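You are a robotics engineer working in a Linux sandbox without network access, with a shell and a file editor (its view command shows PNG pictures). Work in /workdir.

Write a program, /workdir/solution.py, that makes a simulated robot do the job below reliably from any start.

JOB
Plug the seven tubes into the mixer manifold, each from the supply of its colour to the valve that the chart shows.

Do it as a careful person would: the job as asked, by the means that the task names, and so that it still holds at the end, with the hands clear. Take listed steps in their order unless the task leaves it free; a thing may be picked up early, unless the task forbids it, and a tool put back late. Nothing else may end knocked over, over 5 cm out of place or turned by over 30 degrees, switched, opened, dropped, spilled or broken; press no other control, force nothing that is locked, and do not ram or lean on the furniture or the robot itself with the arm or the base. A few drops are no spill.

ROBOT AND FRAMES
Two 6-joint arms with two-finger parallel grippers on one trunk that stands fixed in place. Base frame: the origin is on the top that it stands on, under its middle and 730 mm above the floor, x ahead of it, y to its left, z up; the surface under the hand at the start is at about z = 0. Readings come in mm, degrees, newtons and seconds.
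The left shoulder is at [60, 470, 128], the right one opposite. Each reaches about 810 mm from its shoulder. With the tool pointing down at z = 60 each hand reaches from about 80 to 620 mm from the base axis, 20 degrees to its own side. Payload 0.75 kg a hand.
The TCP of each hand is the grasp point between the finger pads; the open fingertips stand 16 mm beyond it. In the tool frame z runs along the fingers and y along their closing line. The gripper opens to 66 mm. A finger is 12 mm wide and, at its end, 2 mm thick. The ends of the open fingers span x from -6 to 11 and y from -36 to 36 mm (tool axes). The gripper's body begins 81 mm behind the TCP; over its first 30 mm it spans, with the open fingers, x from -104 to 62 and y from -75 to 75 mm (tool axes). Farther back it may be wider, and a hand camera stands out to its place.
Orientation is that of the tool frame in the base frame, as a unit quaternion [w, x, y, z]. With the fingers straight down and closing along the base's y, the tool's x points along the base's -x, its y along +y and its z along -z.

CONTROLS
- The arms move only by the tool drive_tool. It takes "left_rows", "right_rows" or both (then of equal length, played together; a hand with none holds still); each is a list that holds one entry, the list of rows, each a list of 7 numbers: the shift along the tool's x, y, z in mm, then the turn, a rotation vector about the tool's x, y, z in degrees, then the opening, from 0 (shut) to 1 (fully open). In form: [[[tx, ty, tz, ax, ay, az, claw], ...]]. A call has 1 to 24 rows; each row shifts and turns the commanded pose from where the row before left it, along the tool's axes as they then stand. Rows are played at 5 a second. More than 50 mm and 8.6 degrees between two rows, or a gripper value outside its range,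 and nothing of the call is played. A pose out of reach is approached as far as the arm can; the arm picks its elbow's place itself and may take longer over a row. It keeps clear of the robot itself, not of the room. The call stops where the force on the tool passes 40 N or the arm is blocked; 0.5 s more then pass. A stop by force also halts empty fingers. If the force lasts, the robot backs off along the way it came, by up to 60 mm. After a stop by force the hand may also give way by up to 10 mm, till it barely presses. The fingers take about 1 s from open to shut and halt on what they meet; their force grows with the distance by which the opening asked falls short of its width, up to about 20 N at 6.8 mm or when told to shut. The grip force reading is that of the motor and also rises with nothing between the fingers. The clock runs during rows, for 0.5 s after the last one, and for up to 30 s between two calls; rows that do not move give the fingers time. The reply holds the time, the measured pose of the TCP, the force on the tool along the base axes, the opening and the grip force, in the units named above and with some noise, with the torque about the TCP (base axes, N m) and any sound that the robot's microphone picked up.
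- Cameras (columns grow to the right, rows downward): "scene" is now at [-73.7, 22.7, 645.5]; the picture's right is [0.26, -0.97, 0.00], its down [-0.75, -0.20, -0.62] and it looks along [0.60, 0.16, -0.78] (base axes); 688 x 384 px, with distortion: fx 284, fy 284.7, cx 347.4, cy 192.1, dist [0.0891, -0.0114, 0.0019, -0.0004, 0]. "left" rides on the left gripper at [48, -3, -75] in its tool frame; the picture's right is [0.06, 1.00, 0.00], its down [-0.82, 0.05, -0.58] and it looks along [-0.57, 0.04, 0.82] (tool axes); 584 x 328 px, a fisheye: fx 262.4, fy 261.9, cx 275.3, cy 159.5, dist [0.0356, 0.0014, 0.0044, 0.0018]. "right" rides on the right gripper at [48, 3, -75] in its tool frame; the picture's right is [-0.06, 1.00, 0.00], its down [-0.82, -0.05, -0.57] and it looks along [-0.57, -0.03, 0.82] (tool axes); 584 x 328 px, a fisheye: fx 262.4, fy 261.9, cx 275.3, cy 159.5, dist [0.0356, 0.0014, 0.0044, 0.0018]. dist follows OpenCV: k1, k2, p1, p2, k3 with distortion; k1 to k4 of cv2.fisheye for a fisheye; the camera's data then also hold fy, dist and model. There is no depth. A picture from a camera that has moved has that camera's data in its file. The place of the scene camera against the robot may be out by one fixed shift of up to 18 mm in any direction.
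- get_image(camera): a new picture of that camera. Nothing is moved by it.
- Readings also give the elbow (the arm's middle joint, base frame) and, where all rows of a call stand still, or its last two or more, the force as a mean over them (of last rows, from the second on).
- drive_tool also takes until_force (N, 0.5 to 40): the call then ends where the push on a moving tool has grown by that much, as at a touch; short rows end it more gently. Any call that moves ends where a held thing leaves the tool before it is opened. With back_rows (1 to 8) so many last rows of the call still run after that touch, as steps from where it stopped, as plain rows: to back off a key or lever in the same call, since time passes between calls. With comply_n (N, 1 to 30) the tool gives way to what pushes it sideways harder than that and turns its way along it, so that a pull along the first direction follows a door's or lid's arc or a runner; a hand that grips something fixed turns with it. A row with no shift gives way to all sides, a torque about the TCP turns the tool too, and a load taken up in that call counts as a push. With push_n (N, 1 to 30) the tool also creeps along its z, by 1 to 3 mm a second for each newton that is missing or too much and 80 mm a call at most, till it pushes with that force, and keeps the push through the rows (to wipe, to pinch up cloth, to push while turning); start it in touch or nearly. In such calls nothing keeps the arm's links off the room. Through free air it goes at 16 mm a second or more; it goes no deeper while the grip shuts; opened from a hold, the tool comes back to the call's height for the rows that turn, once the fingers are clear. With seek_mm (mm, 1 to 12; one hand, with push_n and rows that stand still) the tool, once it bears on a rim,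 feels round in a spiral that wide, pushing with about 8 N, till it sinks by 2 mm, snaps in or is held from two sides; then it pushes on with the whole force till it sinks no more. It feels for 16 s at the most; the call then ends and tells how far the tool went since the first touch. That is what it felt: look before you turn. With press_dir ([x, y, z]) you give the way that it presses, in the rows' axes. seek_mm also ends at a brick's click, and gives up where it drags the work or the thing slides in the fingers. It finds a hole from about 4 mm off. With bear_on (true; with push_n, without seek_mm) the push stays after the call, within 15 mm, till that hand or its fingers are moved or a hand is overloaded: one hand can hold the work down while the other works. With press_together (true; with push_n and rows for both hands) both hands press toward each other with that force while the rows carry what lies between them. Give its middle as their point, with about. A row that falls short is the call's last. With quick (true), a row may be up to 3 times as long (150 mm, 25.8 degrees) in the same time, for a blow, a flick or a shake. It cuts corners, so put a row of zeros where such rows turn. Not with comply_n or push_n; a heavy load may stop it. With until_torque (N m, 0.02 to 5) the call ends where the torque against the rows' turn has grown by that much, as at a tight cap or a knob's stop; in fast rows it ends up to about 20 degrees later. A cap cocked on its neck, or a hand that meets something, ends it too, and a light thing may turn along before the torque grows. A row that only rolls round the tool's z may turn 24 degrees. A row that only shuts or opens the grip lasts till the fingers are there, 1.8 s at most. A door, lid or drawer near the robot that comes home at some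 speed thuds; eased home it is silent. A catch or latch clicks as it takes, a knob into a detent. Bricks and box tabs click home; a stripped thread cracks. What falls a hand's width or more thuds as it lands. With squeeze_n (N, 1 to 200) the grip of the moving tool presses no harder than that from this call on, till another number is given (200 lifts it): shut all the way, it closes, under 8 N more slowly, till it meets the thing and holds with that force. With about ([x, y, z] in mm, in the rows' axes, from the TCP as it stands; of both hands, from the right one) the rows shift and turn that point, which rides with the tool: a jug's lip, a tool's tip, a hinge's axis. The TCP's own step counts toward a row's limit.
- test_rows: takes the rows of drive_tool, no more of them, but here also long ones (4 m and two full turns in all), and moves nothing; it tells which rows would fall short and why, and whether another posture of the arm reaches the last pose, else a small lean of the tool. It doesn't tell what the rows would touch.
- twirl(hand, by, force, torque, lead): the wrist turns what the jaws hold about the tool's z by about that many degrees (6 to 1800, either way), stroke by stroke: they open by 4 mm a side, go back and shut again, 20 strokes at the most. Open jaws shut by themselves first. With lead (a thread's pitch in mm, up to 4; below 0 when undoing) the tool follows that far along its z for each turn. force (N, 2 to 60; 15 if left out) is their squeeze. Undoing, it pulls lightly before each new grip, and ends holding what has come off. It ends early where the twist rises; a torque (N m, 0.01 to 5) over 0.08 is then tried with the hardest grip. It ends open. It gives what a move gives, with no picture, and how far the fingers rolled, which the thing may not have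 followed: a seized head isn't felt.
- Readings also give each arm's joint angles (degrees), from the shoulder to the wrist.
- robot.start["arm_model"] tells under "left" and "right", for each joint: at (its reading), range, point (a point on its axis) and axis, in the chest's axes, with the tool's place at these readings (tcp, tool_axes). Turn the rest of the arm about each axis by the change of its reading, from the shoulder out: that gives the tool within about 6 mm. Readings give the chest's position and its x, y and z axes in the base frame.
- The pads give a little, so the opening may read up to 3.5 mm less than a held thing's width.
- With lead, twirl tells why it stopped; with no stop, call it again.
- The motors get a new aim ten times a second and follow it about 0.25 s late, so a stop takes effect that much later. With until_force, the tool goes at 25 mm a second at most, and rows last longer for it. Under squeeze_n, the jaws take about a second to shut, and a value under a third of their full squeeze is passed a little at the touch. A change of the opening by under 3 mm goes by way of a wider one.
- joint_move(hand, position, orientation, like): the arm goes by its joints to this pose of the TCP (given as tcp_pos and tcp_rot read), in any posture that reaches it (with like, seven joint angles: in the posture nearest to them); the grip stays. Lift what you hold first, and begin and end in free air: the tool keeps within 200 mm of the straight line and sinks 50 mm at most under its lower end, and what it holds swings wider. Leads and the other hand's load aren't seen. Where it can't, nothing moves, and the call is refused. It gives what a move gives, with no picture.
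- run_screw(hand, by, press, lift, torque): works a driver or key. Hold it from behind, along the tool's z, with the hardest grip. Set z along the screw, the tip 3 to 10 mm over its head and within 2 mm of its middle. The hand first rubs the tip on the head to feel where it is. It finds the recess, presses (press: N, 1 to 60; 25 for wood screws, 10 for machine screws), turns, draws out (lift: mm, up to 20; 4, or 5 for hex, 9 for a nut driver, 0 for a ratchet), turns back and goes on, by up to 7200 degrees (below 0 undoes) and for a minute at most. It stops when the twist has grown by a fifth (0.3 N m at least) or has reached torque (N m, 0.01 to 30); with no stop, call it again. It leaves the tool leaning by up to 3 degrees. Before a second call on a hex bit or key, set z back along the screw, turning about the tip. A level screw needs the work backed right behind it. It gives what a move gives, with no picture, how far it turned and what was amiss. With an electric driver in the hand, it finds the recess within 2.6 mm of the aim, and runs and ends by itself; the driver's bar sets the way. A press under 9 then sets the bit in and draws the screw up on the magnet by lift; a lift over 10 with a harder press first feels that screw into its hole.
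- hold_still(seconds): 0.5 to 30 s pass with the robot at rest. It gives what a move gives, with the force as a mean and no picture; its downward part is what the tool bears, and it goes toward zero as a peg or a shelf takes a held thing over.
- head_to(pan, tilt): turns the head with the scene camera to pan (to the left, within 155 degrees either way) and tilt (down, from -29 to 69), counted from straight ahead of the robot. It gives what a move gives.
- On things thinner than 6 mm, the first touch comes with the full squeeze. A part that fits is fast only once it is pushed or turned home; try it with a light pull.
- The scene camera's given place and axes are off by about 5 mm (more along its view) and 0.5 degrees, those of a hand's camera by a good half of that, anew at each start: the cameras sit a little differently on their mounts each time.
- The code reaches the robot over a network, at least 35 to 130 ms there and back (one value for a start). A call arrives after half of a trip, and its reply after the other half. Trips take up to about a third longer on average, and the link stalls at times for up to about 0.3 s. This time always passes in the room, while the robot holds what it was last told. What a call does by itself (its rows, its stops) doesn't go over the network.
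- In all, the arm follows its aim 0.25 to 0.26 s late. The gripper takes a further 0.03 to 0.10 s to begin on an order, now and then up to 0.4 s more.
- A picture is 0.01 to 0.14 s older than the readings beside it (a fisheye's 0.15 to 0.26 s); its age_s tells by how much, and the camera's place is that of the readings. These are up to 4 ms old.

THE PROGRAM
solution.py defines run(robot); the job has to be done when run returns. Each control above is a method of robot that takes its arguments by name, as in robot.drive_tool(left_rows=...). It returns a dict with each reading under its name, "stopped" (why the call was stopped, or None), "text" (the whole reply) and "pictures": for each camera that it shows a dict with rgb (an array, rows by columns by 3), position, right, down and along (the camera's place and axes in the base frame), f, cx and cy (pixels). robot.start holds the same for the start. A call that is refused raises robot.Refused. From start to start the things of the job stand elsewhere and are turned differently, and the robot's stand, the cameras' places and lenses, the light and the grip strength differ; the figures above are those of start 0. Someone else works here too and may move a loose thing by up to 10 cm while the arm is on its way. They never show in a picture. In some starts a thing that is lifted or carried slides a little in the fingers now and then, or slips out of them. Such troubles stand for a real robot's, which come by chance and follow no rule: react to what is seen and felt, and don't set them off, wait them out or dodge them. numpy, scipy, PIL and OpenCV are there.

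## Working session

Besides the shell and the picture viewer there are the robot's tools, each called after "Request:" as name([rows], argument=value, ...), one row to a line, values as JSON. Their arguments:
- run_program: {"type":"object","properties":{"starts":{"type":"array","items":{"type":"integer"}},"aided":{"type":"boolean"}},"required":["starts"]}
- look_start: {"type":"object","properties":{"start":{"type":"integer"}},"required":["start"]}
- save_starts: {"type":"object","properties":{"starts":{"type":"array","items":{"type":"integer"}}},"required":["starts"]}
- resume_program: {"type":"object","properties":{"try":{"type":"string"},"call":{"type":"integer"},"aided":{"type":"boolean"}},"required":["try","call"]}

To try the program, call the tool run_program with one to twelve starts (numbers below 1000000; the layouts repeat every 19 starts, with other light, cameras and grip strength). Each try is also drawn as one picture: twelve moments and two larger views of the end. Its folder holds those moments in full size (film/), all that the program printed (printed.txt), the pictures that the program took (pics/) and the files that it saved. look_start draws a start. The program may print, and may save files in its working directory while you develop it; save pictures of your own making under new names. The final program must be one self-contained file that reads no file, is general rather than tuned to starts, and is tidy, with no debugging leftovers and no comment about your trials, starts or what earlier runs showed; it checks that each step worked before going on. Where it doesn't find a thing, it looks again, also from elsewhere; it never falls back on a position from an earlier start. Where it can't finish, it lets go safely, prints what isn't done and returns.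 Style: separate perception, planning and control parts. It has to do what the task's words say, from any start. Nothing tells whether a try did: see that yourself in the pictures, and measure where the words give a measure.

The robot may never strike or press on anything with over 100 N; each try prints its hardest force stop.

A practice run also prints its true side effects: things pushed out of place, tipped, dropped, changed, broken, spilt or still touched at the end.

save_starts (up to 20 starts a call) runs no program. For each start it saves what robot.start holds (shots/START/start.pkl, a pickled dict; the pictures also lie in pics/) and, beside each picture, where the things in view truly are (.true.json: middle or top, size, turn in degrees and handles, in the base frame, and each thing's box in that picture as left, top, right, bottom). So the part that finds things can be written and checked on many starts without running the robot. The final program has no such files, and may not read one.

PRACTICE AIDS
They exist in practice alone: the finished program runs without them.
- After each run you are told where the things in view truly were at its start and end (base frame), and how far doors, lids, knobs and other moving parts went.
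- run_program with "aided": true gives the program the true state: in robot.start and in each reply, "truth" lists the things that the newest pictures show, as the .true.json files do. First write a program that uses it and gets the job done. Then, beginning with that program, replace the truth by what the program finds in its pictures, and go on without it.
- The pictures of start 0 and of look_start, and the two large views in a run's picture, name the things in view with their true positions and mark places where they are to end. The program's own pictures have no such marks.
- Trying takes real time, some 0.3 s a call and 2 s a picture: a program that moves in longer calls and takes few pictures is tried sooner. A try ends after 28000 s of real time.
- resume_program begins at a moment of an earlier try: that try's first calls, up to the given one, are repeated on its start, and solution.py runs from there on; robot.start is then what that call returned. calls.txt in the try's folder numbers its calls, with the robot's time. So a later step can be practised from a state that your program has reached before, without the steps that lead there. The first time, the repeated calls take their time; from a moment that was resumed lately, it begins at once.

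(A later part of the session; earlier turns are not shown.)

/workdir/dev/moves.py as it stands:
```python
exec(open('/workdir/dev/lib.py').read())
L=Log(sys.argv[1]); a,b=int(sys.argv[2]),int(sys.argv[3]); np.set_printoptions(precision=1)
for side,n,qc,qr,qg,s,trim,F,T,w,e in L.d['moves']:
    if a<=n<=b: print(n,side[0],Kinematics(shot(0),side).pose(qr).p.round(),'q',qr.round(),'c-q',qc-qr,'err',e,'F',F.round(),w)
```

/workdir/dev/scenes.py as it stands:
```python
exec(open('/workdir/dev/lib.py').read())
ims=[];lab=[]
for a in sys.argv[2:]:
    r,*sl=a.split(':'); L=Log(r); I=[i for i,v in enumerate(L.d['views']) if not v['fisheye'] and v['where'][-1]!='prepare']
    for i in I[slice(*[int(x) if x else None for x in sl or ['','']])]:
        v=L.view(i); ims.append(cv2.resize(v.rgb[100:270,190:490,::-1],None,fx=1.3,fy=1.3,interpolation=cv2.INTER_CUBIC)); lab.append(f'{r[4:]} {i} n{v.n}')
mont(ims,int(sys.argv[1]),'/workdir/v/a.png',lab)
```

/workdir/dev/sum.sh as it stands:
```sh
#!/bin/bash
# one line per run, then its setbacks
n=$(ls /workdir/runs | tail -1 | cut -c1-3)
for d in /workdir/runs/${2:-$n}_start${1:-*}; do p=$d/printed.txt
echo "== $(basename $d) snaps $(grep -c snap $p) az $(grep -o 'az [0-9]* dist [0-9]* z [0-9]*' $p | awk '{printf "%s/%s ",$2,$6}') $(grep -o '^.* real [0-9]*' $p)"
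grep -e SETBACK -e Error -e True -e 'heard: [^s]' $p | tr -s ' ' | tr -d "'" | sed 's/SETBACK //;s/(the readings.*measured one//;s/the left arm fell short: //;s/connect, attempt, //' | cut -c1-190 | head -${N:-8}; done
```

Request:
run_program(starts=[25,26,28,13,15,16,17,18,46,33], aided=true)

```text
start 25: the program ran to its end; ended at 999 s after 635 calls; force stops 0; side effects: none; picture: runs/025_start25/film.png
truly, at the start (base frame, mm): brown tube middle [385.0, 415.0, 5.0]; brown plug middle [263.0, 415.0, 7.0], turned 90.0 degrees; brown plug middle [507.0, 415.0, 7.0], turned 90.0 degrees; white tube middle [422.0, -111.0, 5.0]; white plug middle [301.0, -96.0, 7.0], turned 83.0 degrees; white plug middle [543.0, -127.0, 7.0], turned 83.0 degrees; yellow tube middle [307.0, 477.0, 5.0]; yellow plug middle [191.0, 438.0, 7.0], turned 108.0 degrees; yellow plug middle [423.0, 514.0, 7.0], turned 108.0 degrees; green tube middle [358.0, -5.0, 5.0]; green plug middle [236.0, -7.0, 7.0], turned 91.0 degrees; green plug middle [480.0, -3.0, 7.0], turned 91.0 degrees; orange tube middle [388.0, 354.0, 5.0]; orange plug middle [266.0, 348.0, 7.0], turned 92.0 degrees; orange plug middle [510.0, 359.0, 7.0], turned 92.0 degrees; blue tube middle [463.0, -74.0, 5.0]
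truly, at the end (base frame, mm): brown tube middle [435.0, 262.0, 105.0]; brown plug middle [395.0, 226.0, 40.0], turned -153.0 degrees; brown plug middle [473.0, 295.0, 40.0], turned -29.0 degrees; white tube middle [432.0, 279.0, 105.0]; white plug middle [470.0, 257.0, 40.0], turned -161.0 degrees; white plug middle [401.0, 302.0, 40.0], turned -21.0 degrees; yellow tube middle [431.0, 206.0, 106.0]; yellow plug middle [392.0, 188.0, 40.0], turned -132.0 degrees; yellow plug middle [467.0, 220.0, 40.0], turned -29.0 degrees; green tube middle [434.0, 224.0, 103.0]; green plug middle [464.0, 182.0, 40.0], turned -167.0 degrees; green plug middle [398.0, 264.0, 40.0], turned -1.0 degrees; orange tube middle [422.0, 110.0, 105.0]; orange plug middle [382.0, 75.0, 41.0], turned -102.0 degrees; orange plug middle [460.0, 143.0, 40.0], turned -80.0 degrees; blue tube middle [418.0, 129.0, 105.0]

start 26: the program ran to its end; ended at 990 s after 634 calls; force stops 0; side effects: none; picture: runs/025_start26/film.png
truly, at the start (base frame, mm): brown tube middle [308.0, 441.0, 11.0]; brown plug middle [200.0, 497.0, 11.0], turned 25.0 degrees; brown plug middle [419.0, 391.0, 9.0], turned 50.0 degrees; white tube middle [358.0, -98.0, 5.0]; white plug middle [236.0, -103.0, 7.0], turned 93.0 degrees; white plug middle [480.0, -92.0, 7.0], turned 93.0 degrees; yellow tube middle [313.0, 441.0, 6.0]; yellow plug middle [205.0, 384.0, 7.0], turned 119.0 degrees; yellow plug middle [420.0, 498.0, 7.0], turned 117.0 degrees; green tube middle [303.0, 39.0, 5.0]; green plug middle [193.0, 92.0, 7.0], turned 61.0 degrees; green plug middle [418.0, -2.0, 7.0], turned 74.0 degrees; orange tube middle [450.0, 389.0, 5.0]; orange plug middle [330.0, 367.0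, 7.0], turned 99.0 degrees; orange plug middle [569.0, 414.0, 7.0], turned 102.0 degrees; blue tube middle [460.0, -73.0, 5.0]
truly, at the end (base frame, mm): brown tube middle [375.0, 266.0, 105.0]; brown plug middle [338.0, 228.0, 41.0], turned -152.0 degrees; brown plug middle [411.0, 301.0, 40.0], turned -42.0 degrees; white tube middle [371.0, 284.0, 105.0]; white plug middle [411.0, 264.0, 40.0], turned -180.0 degrees; white plug middle [339.0, 304.0, 40.0], turned -34.0 degrees; yellow tube middle [375.0, 209.0, 106.0]; yellow plug middle [337.0, 189.0, 40.0], turned -176.0 degrees; yellow plug middle [410.0, 226.0, 40.0], turned -44.0 degrees; green tube middle [377.0, 227.0, 103.0]; green plug middle [409.0, 188.0, 41.0], turned 178.0 degrees; green plug middle [338.0, 265.0, 40.0], turned -1.0 degrees; orange tube middle [371.0, 114.0, 105.0]; orange plug middle [334.0, 76.0, 40.0], turned -132.0 degrees; orange plug middle [407.0, 149.0, 40.0], turned -42.0 degrees; blue tube middle [365.0, 130.0, 105.0]

start 28: the program ran to its end; ended at 945 s after 612 calls; force stops 0; side effects: none; picture: runs/025_start28/film.png
truly, at the start (base frame, mm): brown tube middle [268.0, 371.0, 5.0]; brown plug middle [147.0, 356.0, 7.0], turned 97.0 degrees; brown plug middle [389.0, 387.0, 7.0], turned 97.0 degrees; white tube middle [457.0, -84.0, 5.0]; white plug middle [335.0, -87.0, 7.0], turned 91.0 degrees; white plug middle [579.0, -81.0, 7.0], turned 91.0 degrees; yellow tube middle [333.0, 509.0, 5.0]; yellow plug middle [211.0, 511.0, 7.0], turned 89.0 degrees; yellow plug middle [455.0, 506.0, 7.0], turned 89.0 degrees; green tube middle [372.0, 9.0, 5.0]; green plug middle [250.0, 3.0, 7.0], turned 93.0 degrees; green plug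 middle [493.0, 15.0, 7.0], turned 93.0 degrees; orange tube middle [352.0, 402.0, 5.0]; orange plug middle [232.0, 421.0, 7.0], turned 81.0 degrees; orange plug middle [473.0, 384.0, 7.0], turned 81.0 degrees; blue tube middle [266.0, -49.0, 5.0]
truly, at the end (base frame, mm): brown tube middle [355.0, 263.0, 105.0]; brown plug middle [309.0, 235.0, 40.0], turned -176.0 degrees; brown plug middle [399.0, 289.0, 40.0], turned -44.0 degrees; white tube middle [353.0, 280.0, 105.0]; white plug middle [389.0, 253.0, 40.0], turned -133.0 degrees; white plug middle [329.0, 309.0, 40.0], turned -81.0 degrees; yellow tube middle [341.0, 207.0, 106.0]; yellow plug middle [299.0, 199.0, 40.0], turned 139.0 degrees; yellow plug middle [379.0, 216.0, 40.0], turned -44.0 degrees; green tube middle [347.0, 225.0, 103.0]; green plug middle [369.0, 180.0, 40.0], turned -134.0 degrees; green plug middle [319.0, 272.0, 40.0], turned -44.0 degrees; orange tube middle [316.0, 116.0, 105.0]; orange plug middle [270.0, 89.0, 40.0], turned -105.0 degrees; orange plug middle [358.0, 142.0, 40.0], turned -88.0 degrees; blue tube middle [316.0, 135.0, 105.0]

start 13: the program ran to its end; ended at 998 s after 647 calls; force stops 0; side effects: none; picture: runs/025_start13/film.png
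truly, at the start (base frame, mm): brown tube middle [363.0, 417.0, 5.0]; brown plug middle [241.0, 416.0, 7.0], turned 90.0 degrees; brown plug middle [485.0, 418.0, 7.0], turned 90.0 degrees; white tube middle [324.0, -92.0, 5.0]; white plug middle [202.0, -94.0, 7.0], turned 91.0 degrees; white plug middle [446.0, -90.0, 7.0], turned 91.0 degrees; yellow tube middle [306.0, 489.0, 5.0]; yellow plug middle [187.0, 460.0, 7.0], turned 104.0 degrees; yellow plug middle [424.0, 518.0, 7.0], turned 104.0 degrees; green tube middle [476.0, -20.0, 8.0]; green plug middle [355.0, -27.0, 8.0], turned 92.0 degrees; green plug middle [598.0, -14.0, 7.0], turned 93.0 degrees; orange tube middle [337.0, 346.0, 5.0]; orange plug middle [217.0, 323.0, 7.0], turned 101.0 degrees; orange plug middle [456.0, 370.0, 7.0], turned 101.0 degrees; blue tube middle [326.0, 11.0, 5.0]
truly, at the end (base frame, mm): brown tube middle [363.0, 271.0, 105.0]; brown plug middle [330.0, 228.0, 40.0], turned -147.0 degrees; brown plug middle [394.0, 311.0, 41.0], turned -43.0 degrees; white tube middle [357.0, 287.0, 105.0]; white plug middle [398.0, 273.0, 40.0], turned 180.0 degrees; white plug middle [322.0, 304.0, 40.0], turned -35.0 degrees; yellow tube middle [369.0, 214.0, 106.0]; yellow plug middle [334.0, 190.0, 41.0], turned -134.0 degrees; yellow plug middle [402.0, 235.0, 40.0], turned -44.0 degrees; green tube middle [369.0, 232.0, 103.0]; green plug middle [406.0, 198.0, 40.0], turned 179.0 degrees; green plug middle [326.0, 266.0, 40.0], turned 20.0 degrees; orange tube middle [380.0, 115.0, 105.0]; orange plug middle [346.0, 77.0, 40.0], turned 47.0 degrees; orange plug middle [410.0, 159.0, 40.0], turned 137.0 degrees; blue tube middle [373.0, 133.0, 105.0]

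start 15: the program ran to its end; ended at 975 s after 618 calls; force stops 0; side effects: none; picture: runs/025_start15/film.png
truly, at the start (base frame, mm): brown tube middle [500.0, 436.0, 5.0]; brown plug middle [386.0, 393.0, 7.0], turned 111.0 degrees; brown plug middle [615.0, 476.0, 7.0], turned 108.0 degrees; white tube middle [403.0, -92.0, 5.0]; white plug middle [281.0, -98.0, 7.0], turned 93.0 degrees; white plug middle [525.0, -86.0, 7.0], turned 93.0 degrees; yellow tube middle [309.0, 514.0, 5.0]; yellow plug middle [190.0, 542.0, 7.0], turned 77.0 degrees; yellow plug middle [427.0, 486.0, 7.0], turned 77.0 degrees; green tube middle [338.0, 21.0, 5.0]; green plug middle [216.0, 25.0, 7.0], turned 88.0 degrees; green plug middle [460.0, 18.0, 7.0], turned 88.0 degrees; orange tube middle [383.0, 352.0, 5.0]; orange plug middle [262.0, 362.0, 7.0], turned 85.0 degrees; orange plug middle [505.0, 342.0, 7.0], turned 85.0 degrees; blue tube middle [270.0, -48.0, 5.0]
truly, at the end (base frame, mm): brown tube middle [385.0, 264.0, 105.0]; brown plug middle [347.0, 226.0, 41.0], turned -150.0 degrees; brown plug middle [420.0, 300.0, 41.0], turned -44.0 degrees; white tube middle [382.0, 281.0, 105.0]; white plug middle [420.0, 262.0, 40.0], turned 179.0 degrees; white plug middle [348.0, 302.0, 40.0], turned -5.0 degrees; yellow tube middle [384.0, 208.0, 106.0]; yellow plug middle [346.0, 188.0, 40.0], turned -177.0 degrees; yellow plug middle [419.0, 224.0, 41.0], turned -44.0 degrees; green tube middle [386.0, 226.0, 103.0]; green plug middle [418.0, 187.0, 40.0], turned -180.0 degrees; green plug middle [348.0, 264.0, 40.0], turned 0.0 degrees; orange tube middle [382.0, 110.0, 105.0]; orange plug middle [344.0, 75.0, 40.0], turned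 46.0 degrees; orange plug middle [417.0, 148.0, 40.0], turned 136.0 degrees; blue tube middle [378.0, 128.0, 105.0]

start 16: the program ran to its end; ended at 972 s after 640 calls; force stops 0; side effects: none; picture: runs/025_start16/film.png
truly, at the start (base frame, mm): brown tube middle [330.0, 416.0, 5.0]; brown plug middle [209.0, 426.0, 7.0], turned 85.0 degrees; brown plug middle [452.0, 406.0, 7.0], turned 85.0 degrees; white tube middle [357.0, -133.0, 5.0]; white plug middle [237.0, -112.0, 7.0], turned 80.0 degrees; white plug middle [478.0, -153.0, 7.0], turned 80.0 degrees; yellow tube middle [446.0, 536.0, 5.0]; yellow plug middle [327.0, 566.0, 7.0], turned 76.0 degrees; yellow plug middle [564.0, 507.0, 7.0], turned 76.0 degrees; green tube middle [324.0, 1.0, 5.0]; green plug middle [202.0, 3.0, 7.0], turned 89.0 degrees; green plug middle [446.0, -1.0, 7.0], turned 89.0 degrees; orange tube middle [376.0, 363.0, 5.0]; orange plug middle [254.0, 367.0, 7.0], turned 88.0 degrees; orange plug middle [498.0, 360.0, 7.0], turned 88.0 degrees; blue tube middle [418.0, -59.0, 5.0]
truly, at the end (base frame, mm): brown tube middle [345.0, 261.0, 105.0]; brown plug middle [315.0, 216.0, 41.0], turned -139.0 degrees; brown plug middle [371.0, 304.0, 40.0], turned -43.0 degrees; white tube middle [336.0, 278.0, 105.0]; white plug middle [379.0, 266.0, 40.0], turned -179.0 degrees; white plug middle [300.0, 290.0, 40.0], turned 10.0 degrees; yellow tube middle [355.0, 205.0, 106.0]; yellow plug middle [322.0, 178.0, 41.0], turned -166.0 degrees; yellow plug middle [386.0, 229.0, 40.0], turned -44.0 degrees; green tube middle [354.0, 223.0, 103.0]; green plug middle [393.0, 192.0, 41.0], turned 134.0 degrees; green plug middle [308.0, 253.0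, 40.0], turned 54.0 degrees; orange tube middle [373.0, 113.0, 105.0]; orange plug middle [344.0, 67.0, 41.0], turned -176.0 degrees; orange plug middle [400.0, 154.0, 40.0], turned 2.0 degrees; blue tube middle [365.0, 127.0, 106.0]

start 17: the program ran to its end; ended at 1054 s after 693 calls; force stops 0; side effects: none; picture: runs/025_start17/film.png
truly, at the start (base frame, mm): brown tube middle [525.0, 453.0, 7.0]; brown plug middle [407.0, 484.0, 8.0], turned 74.0 degrees; brown plug middle [644.0, 426.0, 7.0], turned 78.0 degrees; white tube middle [335.0, -122.0, 5.0]; white plug middle [218.0, -158.0, 7.0], turned 107.0 degrees; white plug middle [451.0, -86.0, 7.0], turned 107.0 degrees; yellow tube middle [299.0, 489.0, 5.0]; yellow plug middle [179.0, 468.0, 7.0], turned 100.0 degrees; yellow plug middle [420.0, 510.0, 7.0], turned 99.0 degrees; green tube middle [313.0, -11.0, 5.0]; green plug middle [191.0, -15.0, 7.0], turned 92.0 degrees; green plug middle [435.0, -7.0, 7.0], turned 92.0 degrees; orange tube middle [550.0, 445.0, 12.0]; orange plug middle [464.0, 358.0, 8.0], turned -135.0 degrees; orange plug middle [642.0, 523.0, 8.0], turned 40.0 degrees; blue tube middle [467.0, -63.0, 5.0]
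truly, at the end (base frame, mm): brown tube middle [424.0, 263.0, 105.0]; brown plug middle [382.0, 229.0, 40.0], turned -132.0 degrees; brown plug middle [464.0, 294.0, 41.0], turned -76.0 degrees; white tube middle [422.0, 281.0, 106.0]; white plug middle [459.0, 257.0, 40.0], turned -160.0 degrees; white plug middle [392.0, 304.0, 41.0], turned -28.0 degrees; yellow tube middle [417.0, 207.0, 106.0]; yellow plug middle [377.0, 191.0, 41.0], turned -137.0 degrees; yellow plug middle [454.0, 219.0, 40.0], turned -35.0 degrees; green tube middle [421.0, 225.0, 103.0]; green plug middle [449.0, 182.0, 40.0], turned -172.0 degrees; green plug middle [387.0, 267.0, 41.0], turned -1.0 degrees; orange tube middle [403.0, 113.0, 105.0]; orange plug middle [362.0, 79.0, 40.0], turned 171.0 degrees; orange plug middle [443.0, 144.0, 40.0], turned 6.0 degrees; blue tube middle [399.0, 127.0, 105.0]

start 18: the program ran to its end; ended at 990 s after 632 calls; force stops 0; side effects: none; picture: runs/025_start18/film.png
truly, at the start (base frame, mm): brown tube middle [290.0, 395.0, 5.0]; brown plug middle [168.0, 385.0, 7.0], turned 95.0 degrees; brown plug middle [411.0, 405.0, 7.0], turned 95.0 degrees; white tube middle [341.0, -128.0, 5.0]; white plug middle [219.0, -138.0, 7.0], turned 95.0 degrees; white plug middle [462.0, -117.0, 7.0], turned 95.0 degrees; yellow tube middle [419.0, 494.0, 5.0]; yellow plug middle [326.0, 416.0, 7.0], turned 128.0 degrees; yellow plug middle [506.0, 579.0, 7.0], turned 136.0 degrees; green tube middle [347.0, 24.0, 5.0]; green plug middle [226.0, 45.0, 7.0], turned 80.0 degrees; green plug middle [467.0, 2.0, 7.0], turned 80.0 degrees; orange tube middle [353.0, 373.0, 5.0]; orange plug middle [231.0, 367.0, 7.0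], turned 93.0 degrees; orange plug middle [475.0, 379.0, 7.0], turned 93.0 degrees; blue tube middle [343.0, -60.0, 5.0]
truly, at the end (base frame, mm): brown tube middle [348.0, 257.0, 105.0]; brown plug middle [316.0, 217.0, 41.0], turned -147.0 degrees; brown plug middle [383.0, 297.0, 41.0], turned -44.0 degrees; white tube middle [341.0, 273.0, 105.0]; white plug middle [386.0, 259.0, 41.0], turned -134.0 degrees; white plug middle [311.0, 293.0, 41.0], turned -117.0 degrees; yellow tube middle [354.0, 201.0, 106.0]; yellow plug middle [319.0, 179.0, 40.0], turned -125.0 degrees; yellow plug middle [389.0, 221.0, 40.0], turned -45.0 degrees; green tube middle [353.0, 217.0, 104.0]; green plug middle [391.0, 184.0, 41.0], turned 0.0 degrees; green plug middle [314.0, 255.0, 41.0], turned -179.0 degrees; orange tube middle [361.0, 107.0, 105.0]; orange plug middle [327.0, 66.0, 40.0], turned -132.0 degrees; orange plug middle [393.0, 145.0, 40.0], turned -42.0 degrees; blue tube middle [354.0, 123.0, 105.0]

start 46: the program ran to its end; ended at 3359 s after 2041 calls; force stops 1, the hardest at 46 N; side effects: none; picture: runs/025_start46/film.png
truly, at the start (base frame, mm): brown tube middle [220.0, 338.0, 6.0]; brown plug middle [109.0, 288.0, 7.0], turned 114.0 degrees; brown plug middle [331.0, 388.0, 8.0], turned 115.0 degrees; white tube middle [267.0, -118.0, 6.0]; white plug middle [160.0, -176.0, 7.0], turned 118.0 degrees; white plug middle [374.0, -58.0, 8.0], turned 120.0 degrees; yellow tube middle [409.0, 530.0, 5.0]; yellow plug middle [287.0, 522.0, 7.0], turned 94.0 degrees; yellow plug middle [531.0, 538.0, 7.0], turned 94.0 degrees; green tube middle [329.0, 115.0, 6.0]; green plug middle [207.0, 115.0, 21.0], turned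 89.0 degrees; green plug middle [453.0, 115.0, 18.0], turned 94.0 degrees; orange tube middle [315.0, 374.0, 5.0]; orange plug middle [193.0, 379.0, 7.0], turned 88.0 degrees; orange plug middle [437.0, 369.0, 7.0], turned 88.0 degrees; blue tube middle [331.0, -79.0, 5.0]
truly, at the end (base frame, mm): brown tube middle [353.0, 220.0, 103.0]; brown plug middle [309.0, 258.0, 41.0], turned 117.0 degrees; brown plug middle [391.0, 192.0, 41.0], turned -101.0 degrees; white tube middle [371.0, 229.0, 104.0]; white plug middle [353.0, 189.0, 41.0], turned 93.0 degrees; white plug middle [385.0, 265.0, 41.0], turned -93.0 degrees; yellow tube middle [296.0, 221.0, 107.0]; yellow plug middle [271.0, 255.0, 42.0], turned 148.0 degrees; yellow plug middle [315.0, 186.0, 42.0], turned -123.0 degrees; green tube middle [124.0, 149.0, 30.0]; green plug middle [79.0, 78.0, 16.0], turned -59.0 degrees; green plug middle [170.0, 113.0, 8.0], turned 7.0 degrees; orange tube middle [211.0, 218.0, 107.0]; orange plug middle [159.0, 245.0, 44.0], turned 149.0 degrees; orange plug middle [240.0, 181.0, 44.0], turned -117.0 degrees; blue tube middle [224.0, 209.0, 106.0]

start 33: the program ran to its end; ended at 1234 s after 771 calls; force stops 1, the hardest at 40 N; side effects: none; picture: runs/025_start33/film.png
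truly, at the start (base frame, mm): brown tube middle [288.0, 309.0, 30.0]; brown plug middle [224.0, 210.0, 11.0], turned 138.0 degrees; brown plug middle [355.0, 407.0, 11.0], turned 152.0 degrees; white tube middle [405.0, -131.0, 5.0]; white plug middle [284.0, -126.0, 7.0], turned 87.0 degrees; white plug middle [527.0, -137.0, 7.0], turned 87.0 degrees; yellow tube middle [307.0, 474.0, 5.0]; yellow plug middle [192.0, 433.0, 7.0], turned 110.0 degrees; yellow plug middle [422.0, 516.0, 7.0], turned 110.0 degrees; green tube middle [375.0, 18.0, 24.0]; green plug middle [266.0, 69.0, 43.0], turned 67.0 degrees; green plug middle [486.0, -30.0, 9.0], turned 69.0 degrees; orange tube middle [382.0, 397.0, 5.0]; orange plug middle [261.0, 406.0, 8.0], turned 84.0 degrees; orange plug middle [504.0, 390.0, 7.0], turned 88.0 degrees; blue tube middle [362.0, 10.0, 4.0]
truly, at the end (base frame, mm): brown tube middle [345.0, 261.0, 105.0]; brown plug middle [307.0, 224.0, 41.0], turned -177.0 degrees; brown plug middle [382.0, 296.0, 41.0], turned -45.0 degrees; white tube middle [342.0, 278.0, 106.0]; white plug middle [381.0, 258.0, 41.0], turned -179.0 degrees; white plug middle [310.0, 300.0, 41.0], turned -35.0 degrees; yellow tube middle [344.0, 205.0, 106.0]; yellow plug middle [305.0, 186.0, 40.0], turned 180.0 degrees; yellow plug middle [379.0, 220.0, 41.0], turned -44.0 degrees; green tube middle [346.0, 221.0, 104.0]; green plug middle [377.0, 182.0, 41.0], turned -136.0 degrees; green plug middle [308.0, 262.0, 41.0], turned -76.0 degrees; orange tube middle [339.0, 110.0, 105.0]; orange plug middle [300.0, 72.0, 41.0], turned -136.0 degrees; orange plug middle [375.0, 144.0, 41.0], turned -44.0 degrees; blue tube middle [339.0, 129.0, 103.0]
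```

```bash
cd /workdir; N=10 bash dev/sum.sh; grep -h -e 'Not done' -e 'All seven' runs/025_*/printed.txt
```

```text
== 025_start13 snaps 14 az 187/47 184/57 179/41 203/52 179/109 171/41 182/53  [647 998] real 1525
[124 197] lies_on (green, blue, True)
== 025_start15 snaps 14 az 181/48 177/38 173/41 188/37 153/54 180/38 177/53  [618 974] real 1594
== 025_start16 snaps 14 az 174/47 179/36 189/47 189/55 164/53 185/47 188/50  [640 972] real 1554
== 025_start17 snaps 14 az 198/50 106/53 173/46 184/36 182/126 174/38 172/57  [693 1054] real 1641
[39 73] lies_on (brown, red, True)
[39 73] lies_on (orange, red, True)
[43 78] lies_on (orange, brown, True)
[67 114] lies_on (brown, red, True)
== 025_start18 snaps 14 az 181/54 175/32 184/52 186/44 190/118 151/34 180/53  [632 990] real 1548
== 025_start25 snaps 14 az 176/44 173/47 171/52 199/47 178/122 178/41 172/48  [635 999] real 1583
== 025_start26 snaps 14 az 192/51 144/37 180/57 174/37 151/54 165/37 176/50  [634 990] real 1623
[41 74] lies_on (brown, red, True)
== 025_start28 snaps 14 az 176/52 193/146 161/56 188/48 138/54 165/42 167/55  [612 945] real 1566
== 025_start33 snaps 14 az 168/41 273/58 168/43 169/32 152/45 161/36 170/44  [771 1234] real 1907
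[131 200] [pull_free, haul, follow, play] the right arm fell short: stopped in row 1 (left hand): the force on the tool passed its limit at 40 N  [ 34.4 -3.8 0. 131.5 -0.7 52.7 29.4]
[163 257] lies_on (orange, red, True)
== 025_start46 snaps 12 az 174/54 147/42 171/53 177/51 178/48 172/48  [2041 3359] real 5338
[242 329] [attempt, shift, pull_free, take_tube] the fingers missed the green tube [ 32.3 6. 0. 118.9 1.8 57.4 30.6]
[266 372] [attempt, shift, pull_free, take_tube] the fingers missed the green tube [ 31.9 6.1 0. 118.8 1.9 58.2 30.1]
[290 416] [attempt, shift, pull_free, take_tube] the fingers missed the green tube [ 32.1 6.3 0. 118.4 2.1 57.8 30. ]
[314 458] [attempt, shift, pull_free, take_tube] the fingers missed the green tube [ 32. 6.4 0. 118.4 2. 57.6 30.1]
[338 501] [attempt, shift, pull_free, take_tube] the fingers missed the green tube [ 32.4 5.9 0. 119.1 2. 57.7 30.6]
[362 545] [attempt, shift, pull_free, take_tube] the fingers missed the green tube [ 32. 5.7 0. 119.3 2. 57.6 29.9]
[386 588] [attempt, shift, pull_free, take_tube] the fingers missed the green tube [ 32.6 5.9 0. 119. 1.9 57.7 30.7]
[410 632] [attempt, shift, pull_free, take_tube] the fingers missed the green tube [ 31.8 6.7 0. 118. 2. 57.8 29.8]
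[434 676] [attempt, shift, pull_free, take_tube] the fingers missed the green tube [ 32.2 5.8 0. 119.2 2. 57.7 30.1]
[458 720] [attempt, shift, pull_free, take_tube] the fingers missed the green tube [ 32.5 5.9 0. 119.1 2.1 57.3 30.3]
All seven tubes are plugged in as the chart shows.
All seven tubes are plugged in as the chart shows.
All seven tubes are plugged in as the chart shows.
All seven tubes are plugged in as the chart shows.
All seven tubes are plugged in as the chart shows.
All seven tubes are plugged in as the chart shows.
All seven tubes are plugged in as the chart shows.
All seven tubes are plugged in as the chart shows.
All seven tubes are plugged in as the chart shows.
Not done: green supply, green valve.
```

```bash
cd /workdir; grep -v -e track_man -e ' cal ' -e '^Setback' -e 'False' -e find_held -e fit_plug -e snap runs/025_start46/printed.txt | tr -s ' ' | tr -d "'" | sed 's/SETBACK \[[a-z_, ]*\]//' | cut -c1-130 | awk '{k=$3 $4 $5; if (c[k]++<4) print}'; python3 dev/scenes.py 4 025_start46:0:8 025_start46:-60::8
```

```text
[40 80] plan_pull green press [350. 315.7 49.1] grip [239.6 114.2 23.9] z [ 5. 0. -8.7] end [ 394.3 -122.5 149.4]
[135 194] plan_pull green press [325.7 290.6 49. ] grip [399.1 -85.4 27. ] z [ 0. 0. -10.] end [ 394.9 -147. 149.9]
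[229 305] plan_pull green press [341.9 283.3 48.7] grip [445.6 -88.4 24.5] z [ 0. 0. -10.] end [ 294.3 -181.3 126. ]
[242 329]  the fingers missed the green tube [ 32.3 6. 0. 118.9 1.8 57.4 30.6]
[253 350] plan_pull green press [341.8 283.3 48.7] grip [445.7 -88.7 24.1] z [ 0. 0. -10.] end [ 295.2 -181.5 125.3]
[266 372]  the fingers missed the green tube [ 31.9 6.1 0. 118.8 1.9 58.2 30.1]
[290 416]  the fingers missed the green tube [ 32.1 6.3 0. 118.4 2.1 57.8 30. ]
[314 458]  the fingers missed the green tube [ 32. 6.4 0. 118.4 2. 57.6 30.1]
[469 740] plan_carry red grip [317. 465.4 17. ] z [ 0. 0. -10.] release [190.4 139.7 23. ] over 120
[516 816] find_hanging_plug az 174 dist 161 z 54 score 0.84 
[547 864] lies_on (white, blue, True)
[551 870] lies_on (green, white, True)
[579 917] plan_carry blue grip [305.9 -71.4 17. ] z [ 0. 0. -10.] release [188.1 161.4 22.8] over 150
[628 1005] find_hanging_plug az 147 dist 166 z 42 score 0.84 
[661 1052] lies_on (brown, orange, True)
[665 1057] plan_carry brown grip [237. 340.2 17. ] z [ 0. 0. -10.] release [243.9 330.3 23. ] over 120
[683 1084] plan_carry orange grip [315.4 370.5 17. ] z [ 0. 0. -10.] release [190.1 122.3 23. ] over 132
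[731 1166] find_hanging_plug az 171 dist 161 z 53 score 0.82 err [ 7.5 -0.9 -0.3] tilt 48/48
[885 1435] plan_carry yellow grip [424.4 527.4 17. ] z [ 0. 0. -10.] release [190.2 139.5 23. ] over 120
[935 1512] find_hanging_plug az 177 dist 161 z 51 score 0.74 err [ 7.6 -1.7 1.3] tilt 49/48
[967 1561] plan_carry white grip [ 292.1 -168.1 21. ] z [ 0. 0. -10.] release [191.1 134.9 23.2] over 120
[1021 1652] find_hanging_plug az 178 dist 164 z 48 score 0.69 err [ 8.2 -1.1 1.4] tilt 44/46
[1054 1708] plan_carry brown grip [237.3 327.9 17. ] z [ 0. 0. -10.] release [189.9 133.2 23. ] over 126
[1101 1782] find_hanging_plug az 172 dist 161 z 48 score 0.83 err [ 9.2 -1.6 0.2] tilt 46/48
[1132 1822] hole_contrasts 0.29
[1132 1822] hole_contrasts 0.68
[1132 1822] hole_contrasts 0.67
[1548 2574] hole_contrasts 0.52
[1548 2574] hole_contrasts 0.68
[1548 2574] hole_contrasts 0.7
[1914 3132] plan_carry green grip [230.1 -55.5 23.2] z [ 0. 0. -10.] release [ 97.7 106.8 23. ] over 120
[1925 3149]  the right arm fell short: stopped in row 9 (right hand): the arm was blocked; the commanded pose is now the measured 
[1927 3152]  the right arm fell short: stopped in row 5 (right hand): the arm was blocked; the commanded pose is now the measured 
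[1943 3182] plan_carry green grip [228.4 -83.7 45.6] z [ 0. 0. -10.] release [ 92.4 113.1 23.2] over 120
[1954 3199]  the right arm fell short: stopped in row 9 (right hand): the arm was blocked; the commanded pose is now the measured 
[1971 3233] plan_carry green grip [228.2 -97. 55.8] z [ 0. 0. -10.] release [111.2 79.7 23. ] over 120
[1982 3247]  the right arm fell short: stopped in row 9 (right hand): the arm was blocked; the commanded pose is now the measured 
[1992 3265] plan_carry green grip [ 201.5 -106.4 52.5] z [ 0. 0. -10.] release [106.6 80.9 23. ] over 120
[2014 3305]  the left arm fell short: stopped in row 3 (left hand): the force on the tool passed its limit at 46 N (the readings a
[2022 3318]  the manifold is not where it was [ 61.3 -4.2 0. 106.5 -17.1 74.4 -119.2]
[2038 3352] hole_contrasts 0.51
[2038 3352] hole_contrasts 0.76
[2038 3352] hole_contrasts 0.71
Not done: green supply, green valve.
[2041 3359] real 5338.774407148361
 
```

View /workdir/v/a.png

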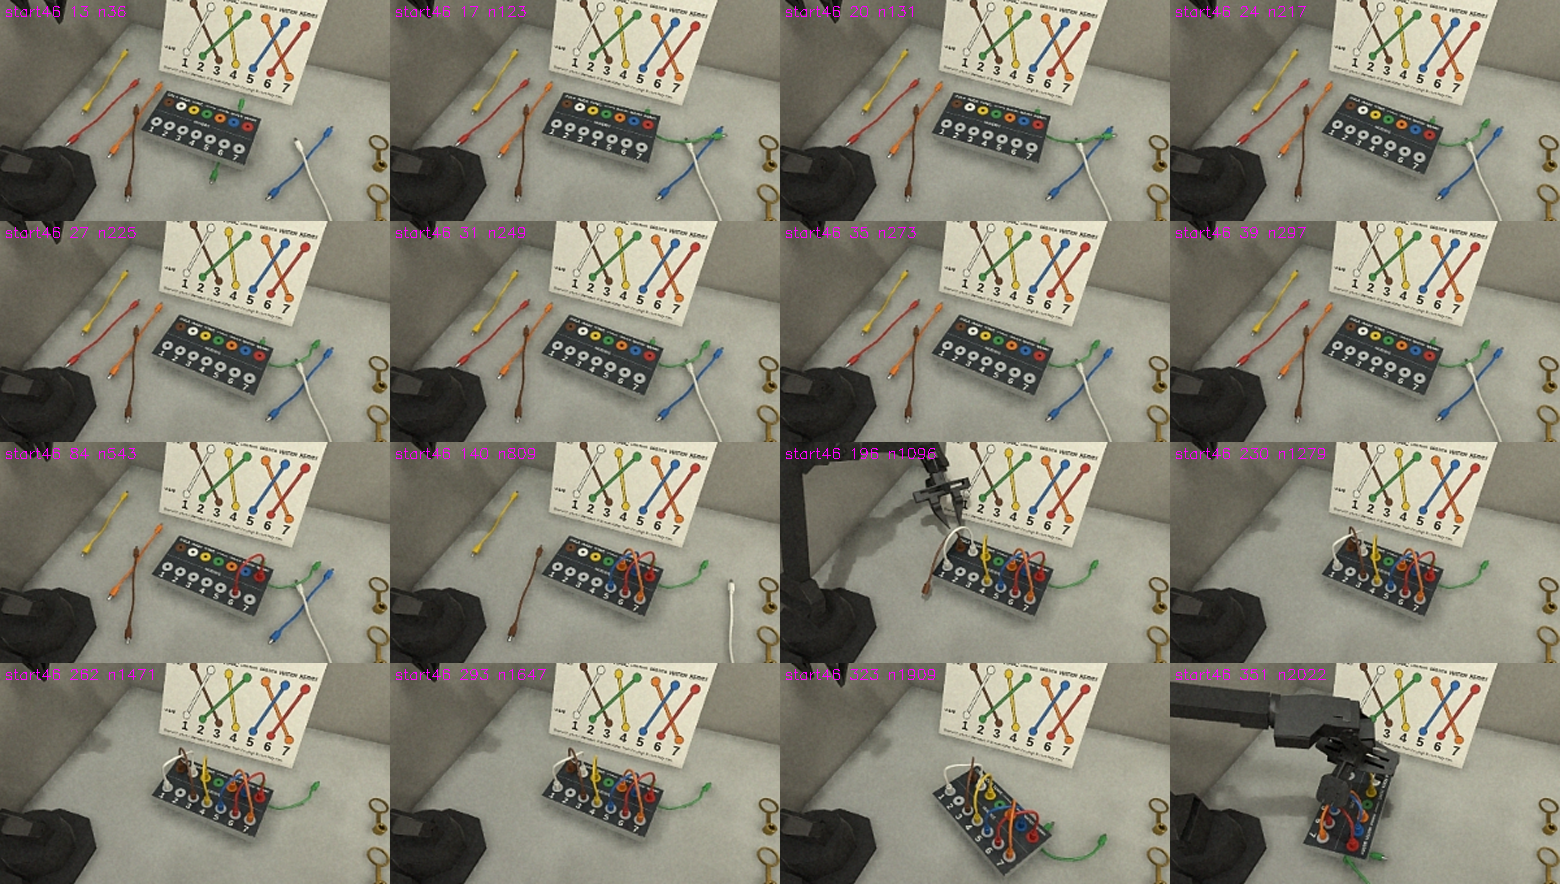

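```bash
cd /workdir; python3 dev/moves.py 025_start46 86 120 | tr -s ' ' | sed 's/ q .*c-q/ c-q/;s/err.*F/F/' | awk 'NR%2==0 || /l \[/'; echo; python3 dev/moves.py 025_start46 146 214 | tr -s ' ' | sed 's/ q .*c-q/ c-q/;s/err.*F/F/' | awk 'NR%4==0 || /l \[/'; python3 dev/moves.py 025_start46 241 242 | tr -s ' '; python3 dev/moves.py 025_start33 80 134 | tr -s ' ' | sed 's/ q .*c-q/ c-q/;s/err.*F/F/' | awk 'NR>44 || /l \[/'
```

```text
87 r [375. -49. 81.] c-q [-0.7 -0.2 -0.7 1. 0.2 -0.5] F [-3. 1. -6.] 5.1
89 r [384. -50. 84.] c-q [-1.5 -0.5 -0.6 0.5 0.4 -0.4] F [-3. 4. -7.] 5.1
91 r [382. -54. 81.] c-q [-1.8 -2.4 -0.1 0.3 0.5 -0. ] F [ 7. 14. -9.] 5.1
93 r [392. -62. 90.] c-q [-1.9 -2.4 -0.8 0.4 0.7 -0.3] F [ 3. 11. -11.] 5.1
95 r [382. -61. 89.] c-q [-1.2 -2.6 0.2 0.6 0.4 -0.3] F [ 8. 15. -9.] 5.1
97 r [383. -63. 94.] c-q [-2.3 -2.6 -0.2 0.3 1.1 -0.3] F [ 8. 16. -10.] 5.1
99 r [387. -71. 101.] c-q [-2.9 -3.1 0.1 0.6 0.3 -0.6] F [ 6. 16. -13.] 5.1
101 r [388. -76. 101.] c-q [-3.2 -4.4 0.1 0.6 0.6 -0.8] F [ 8. 20. -17.] 5.1
103 r [390. -77. 102.] c-q [-4. -5.2 0.3 0.4 -0.1 -0.7] F [ 10. 22. -16.] 5.1
105 r [388. -78. 103.] c-q [-4. -5.1 0.5 0.3 0.2 -0.7] F [ 10. 24. -17.] 5.1
107 r [388. -79. 100.] c-q [-3.2 -5. 0.4 0.4 -0.3 -0.6] F [ 12. 20. -13.] 5.1
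109 r [389. -79. 102.] c-q [-3.8 -4.4 -0.7 0.1 0.4 -0.2] F [ 5. 18. -16.] 5.1
111 r [392. -83. 102.] c-q [-3.3 -5.2 -0.5 0. 0.4 -0.3] F [ 8. 18. -16.] 5.1
113 r [390. -84. 103.] c-q [-3.4 -5.5 0.3 -0.1 0.2 -0.1] F [ 11. 20. -15.] 5.1
115 r [391. -85. 101.] c-q [-3.3 -4.5 -0. 0.6 0.2 -0.5] F [ 8. 18. -12.] 5.1
117 r [389. -85. 42.] c-q [-0.1 0.2 0.1 1. 0.3 -0.6] F [ 2. 0. -0.] 30.3
119 l [334. 327. 39.] c-q [ 0.1 0.2 0.3 0.2 -0.3 0. ] F [-0. -0. 1.] 0.0
120 l [343. 322. 103.] c-q [-0. -0.8 -0.2 0.5 0. -0.4] F [ 1. 0. -2.] 0.0

149 r [395. -80. 28.] c-q [ 0.1 -1.8 -0.4 0.8 0.1 -0.2] F [-0. -0. -2.] 3.7
153 r [390. -78. 46.] c-q [-0.4 -1.8 0. 0.7 0.2 -0.3] F [ 2. 4. -4.] 3.7
157 r [387. -77. 49.] c-q [-0.5 -2. 0.5 0.4 0.2 -0. ] F [ 4. 8. -3.] 3.7
161 r [383. -77. 50.] c-q [-0.4 -2.1 0.6 0.3 0.1 -0. ] F [ 5. 8. -3.] 3.7
165 r [382. -75. 56.] c-q [-0.9 -2.1 -0.3 0.5 0.3 -0.4] F [ 0. 5. -6.] 3.7
169 r [380. -73. 61.] c-q [-1.5 -2.2 0.1 0. 0.5 -0.3] F [ 4. 14. -7.] 3.7
173 r [380. -71. 65.] c-q [-2.3 -2.8 0.3 -0.3 0.4 -0.5] F [ 1. 12. -11.] 3.7
177 r [378. -71. 67.] c-q [-3. -3. 0.3 -0.6 0.5 -0.2] F [ 6. 19. -10.] 3.7
181 r [375. -71. 72.] c-q [-3.1 -3. 0.5 -0.6 0.7 -0.3] F [ 3. 18. -13.] 3.7
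185 r [375. -72. 73.] c-q [-3.7 -3.7 -0.2 -0.8 1.2 -0.4] F [ 3. 18. -14.] 3.7
189 r [377. -76. 73.] c-q [-4.4 -4.7 0.8 -0.8 0.3 -0.5] F [ 7. 26. -14.] 3.7
193 r [378. -82. 71.] c-q [-4.3 -5.2 0.7 -1. 0.3 -0.3] F [ 9. 27. -13.] 3.7
197 r [380. -85. 65.] c-q [-3.6 -4.1 0.5 -0.6 0.3 -0.5] F [ 5. 21. -12.] 3.7
201 r [379. -88. 61.] c-q [-3.4 -5.1 0.5 -0.7 0.2 -0.3] F [ 10. 24. -10.] 3.7
205 r [376. -85. 70.] c-q [-4.2 -4.5 -0.4 -1.1 1.1 -0.5] F [ 3. 22. -18.] 3.7
209 r [374. -83. 75.] c-q [-4.4 -4.7 -0. -1.3 0.8 -0.4] F [ 3. 23. -16.] 3.7
213 l [317. 292. 49.] c-q [-0.5 1.4 1.5 0.3 0.1 -0.7] F [ 3. -4. 19.] 0.0
214 l [318. 293. 102.] c-q [-0.3 -1. -0.1 0.5 0.1 -0.5] F [ 0. 0. -3.] 0.0
241 r [441. -84. 18.] q [ 46. 45. 60. -1. 75. -117.] c-q [ 0. -0.2 0.9 0.7 -0.6 -0.1] err [ 0.2 -0.3 -0.3] F [ 1. -0. 2.] 19.4
242 r [441. -84. 17.] q [ 46. 45. 60. -1. 75. -117.] c-q [ 0. -0.3 0.9 0.7 -0.5 -0. ] err [ 0.1 0. -1.2] F [-0. 0. 3.] 13.9
80 l [348. 12. 168.] c-q [ 0.1 0. -0.5 0.5 0.1 0.3] F [-5. 6. -2.] 66.0
82 l [273. 480. 332.] c-q [ 0. -0.2 0.1 -0.5 0.7 -0.2] F [ 3. -0. 2.] 66.0
83 l [290. 317. 79.] c-q [ 0.5 0.4 0.3 -0. 0.1 0.7] F [ 0. -0. 2.] 0.0
84 l [289. 316. 49.] c-q [0.3 0.3 0.5 0. 0. 0.5] F [ 1. -1. 1.] 0.0
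85 l [288. 316. 48.] c-q [0.2 1.1 1.5 0.2 0.1 0.1] F [ 2. -1. 24.] 0.0
126 r [456. -81. 73.] c-q [-3.6 -0.4 -0.6 -0.6 0.4 -0.2] F [-9. 2. -6.] 4.0
127 r [461. -79. 75.] c-q [-3.5 -0.5 -0.3 -0.4 -0.1 0. ] F [-9. 1. -6.] 4.0
128 r [466. -76. 76.] c-q [-3.9 -0. -1.3 -0.6 0.7 -0.1] F [-11. 1. -7.] 4.0
129 r [467. -76. 77.] c-q [-4.4 -0.5 -0.7 -0.7 0.5 -0. ] F [-11. 0. -6.] 4.0
132 r [470. -79. 76.] c-q [ 0.2 -0.4 -0.4 -0.2 0.3 0. ] F [-1. -2. 0.] 30.1
133 r [468. -78. 124.] c-q [ 0.2 -0.2 -1.2 0.1 0.4 -0.1] F [-5. -6. -2.] 30.1
134 l [289. 315. 48.] c-q [0.1 1.3 1.3 0.2 0.6 0.2] F [-1. 1. 1.] 0.0
```

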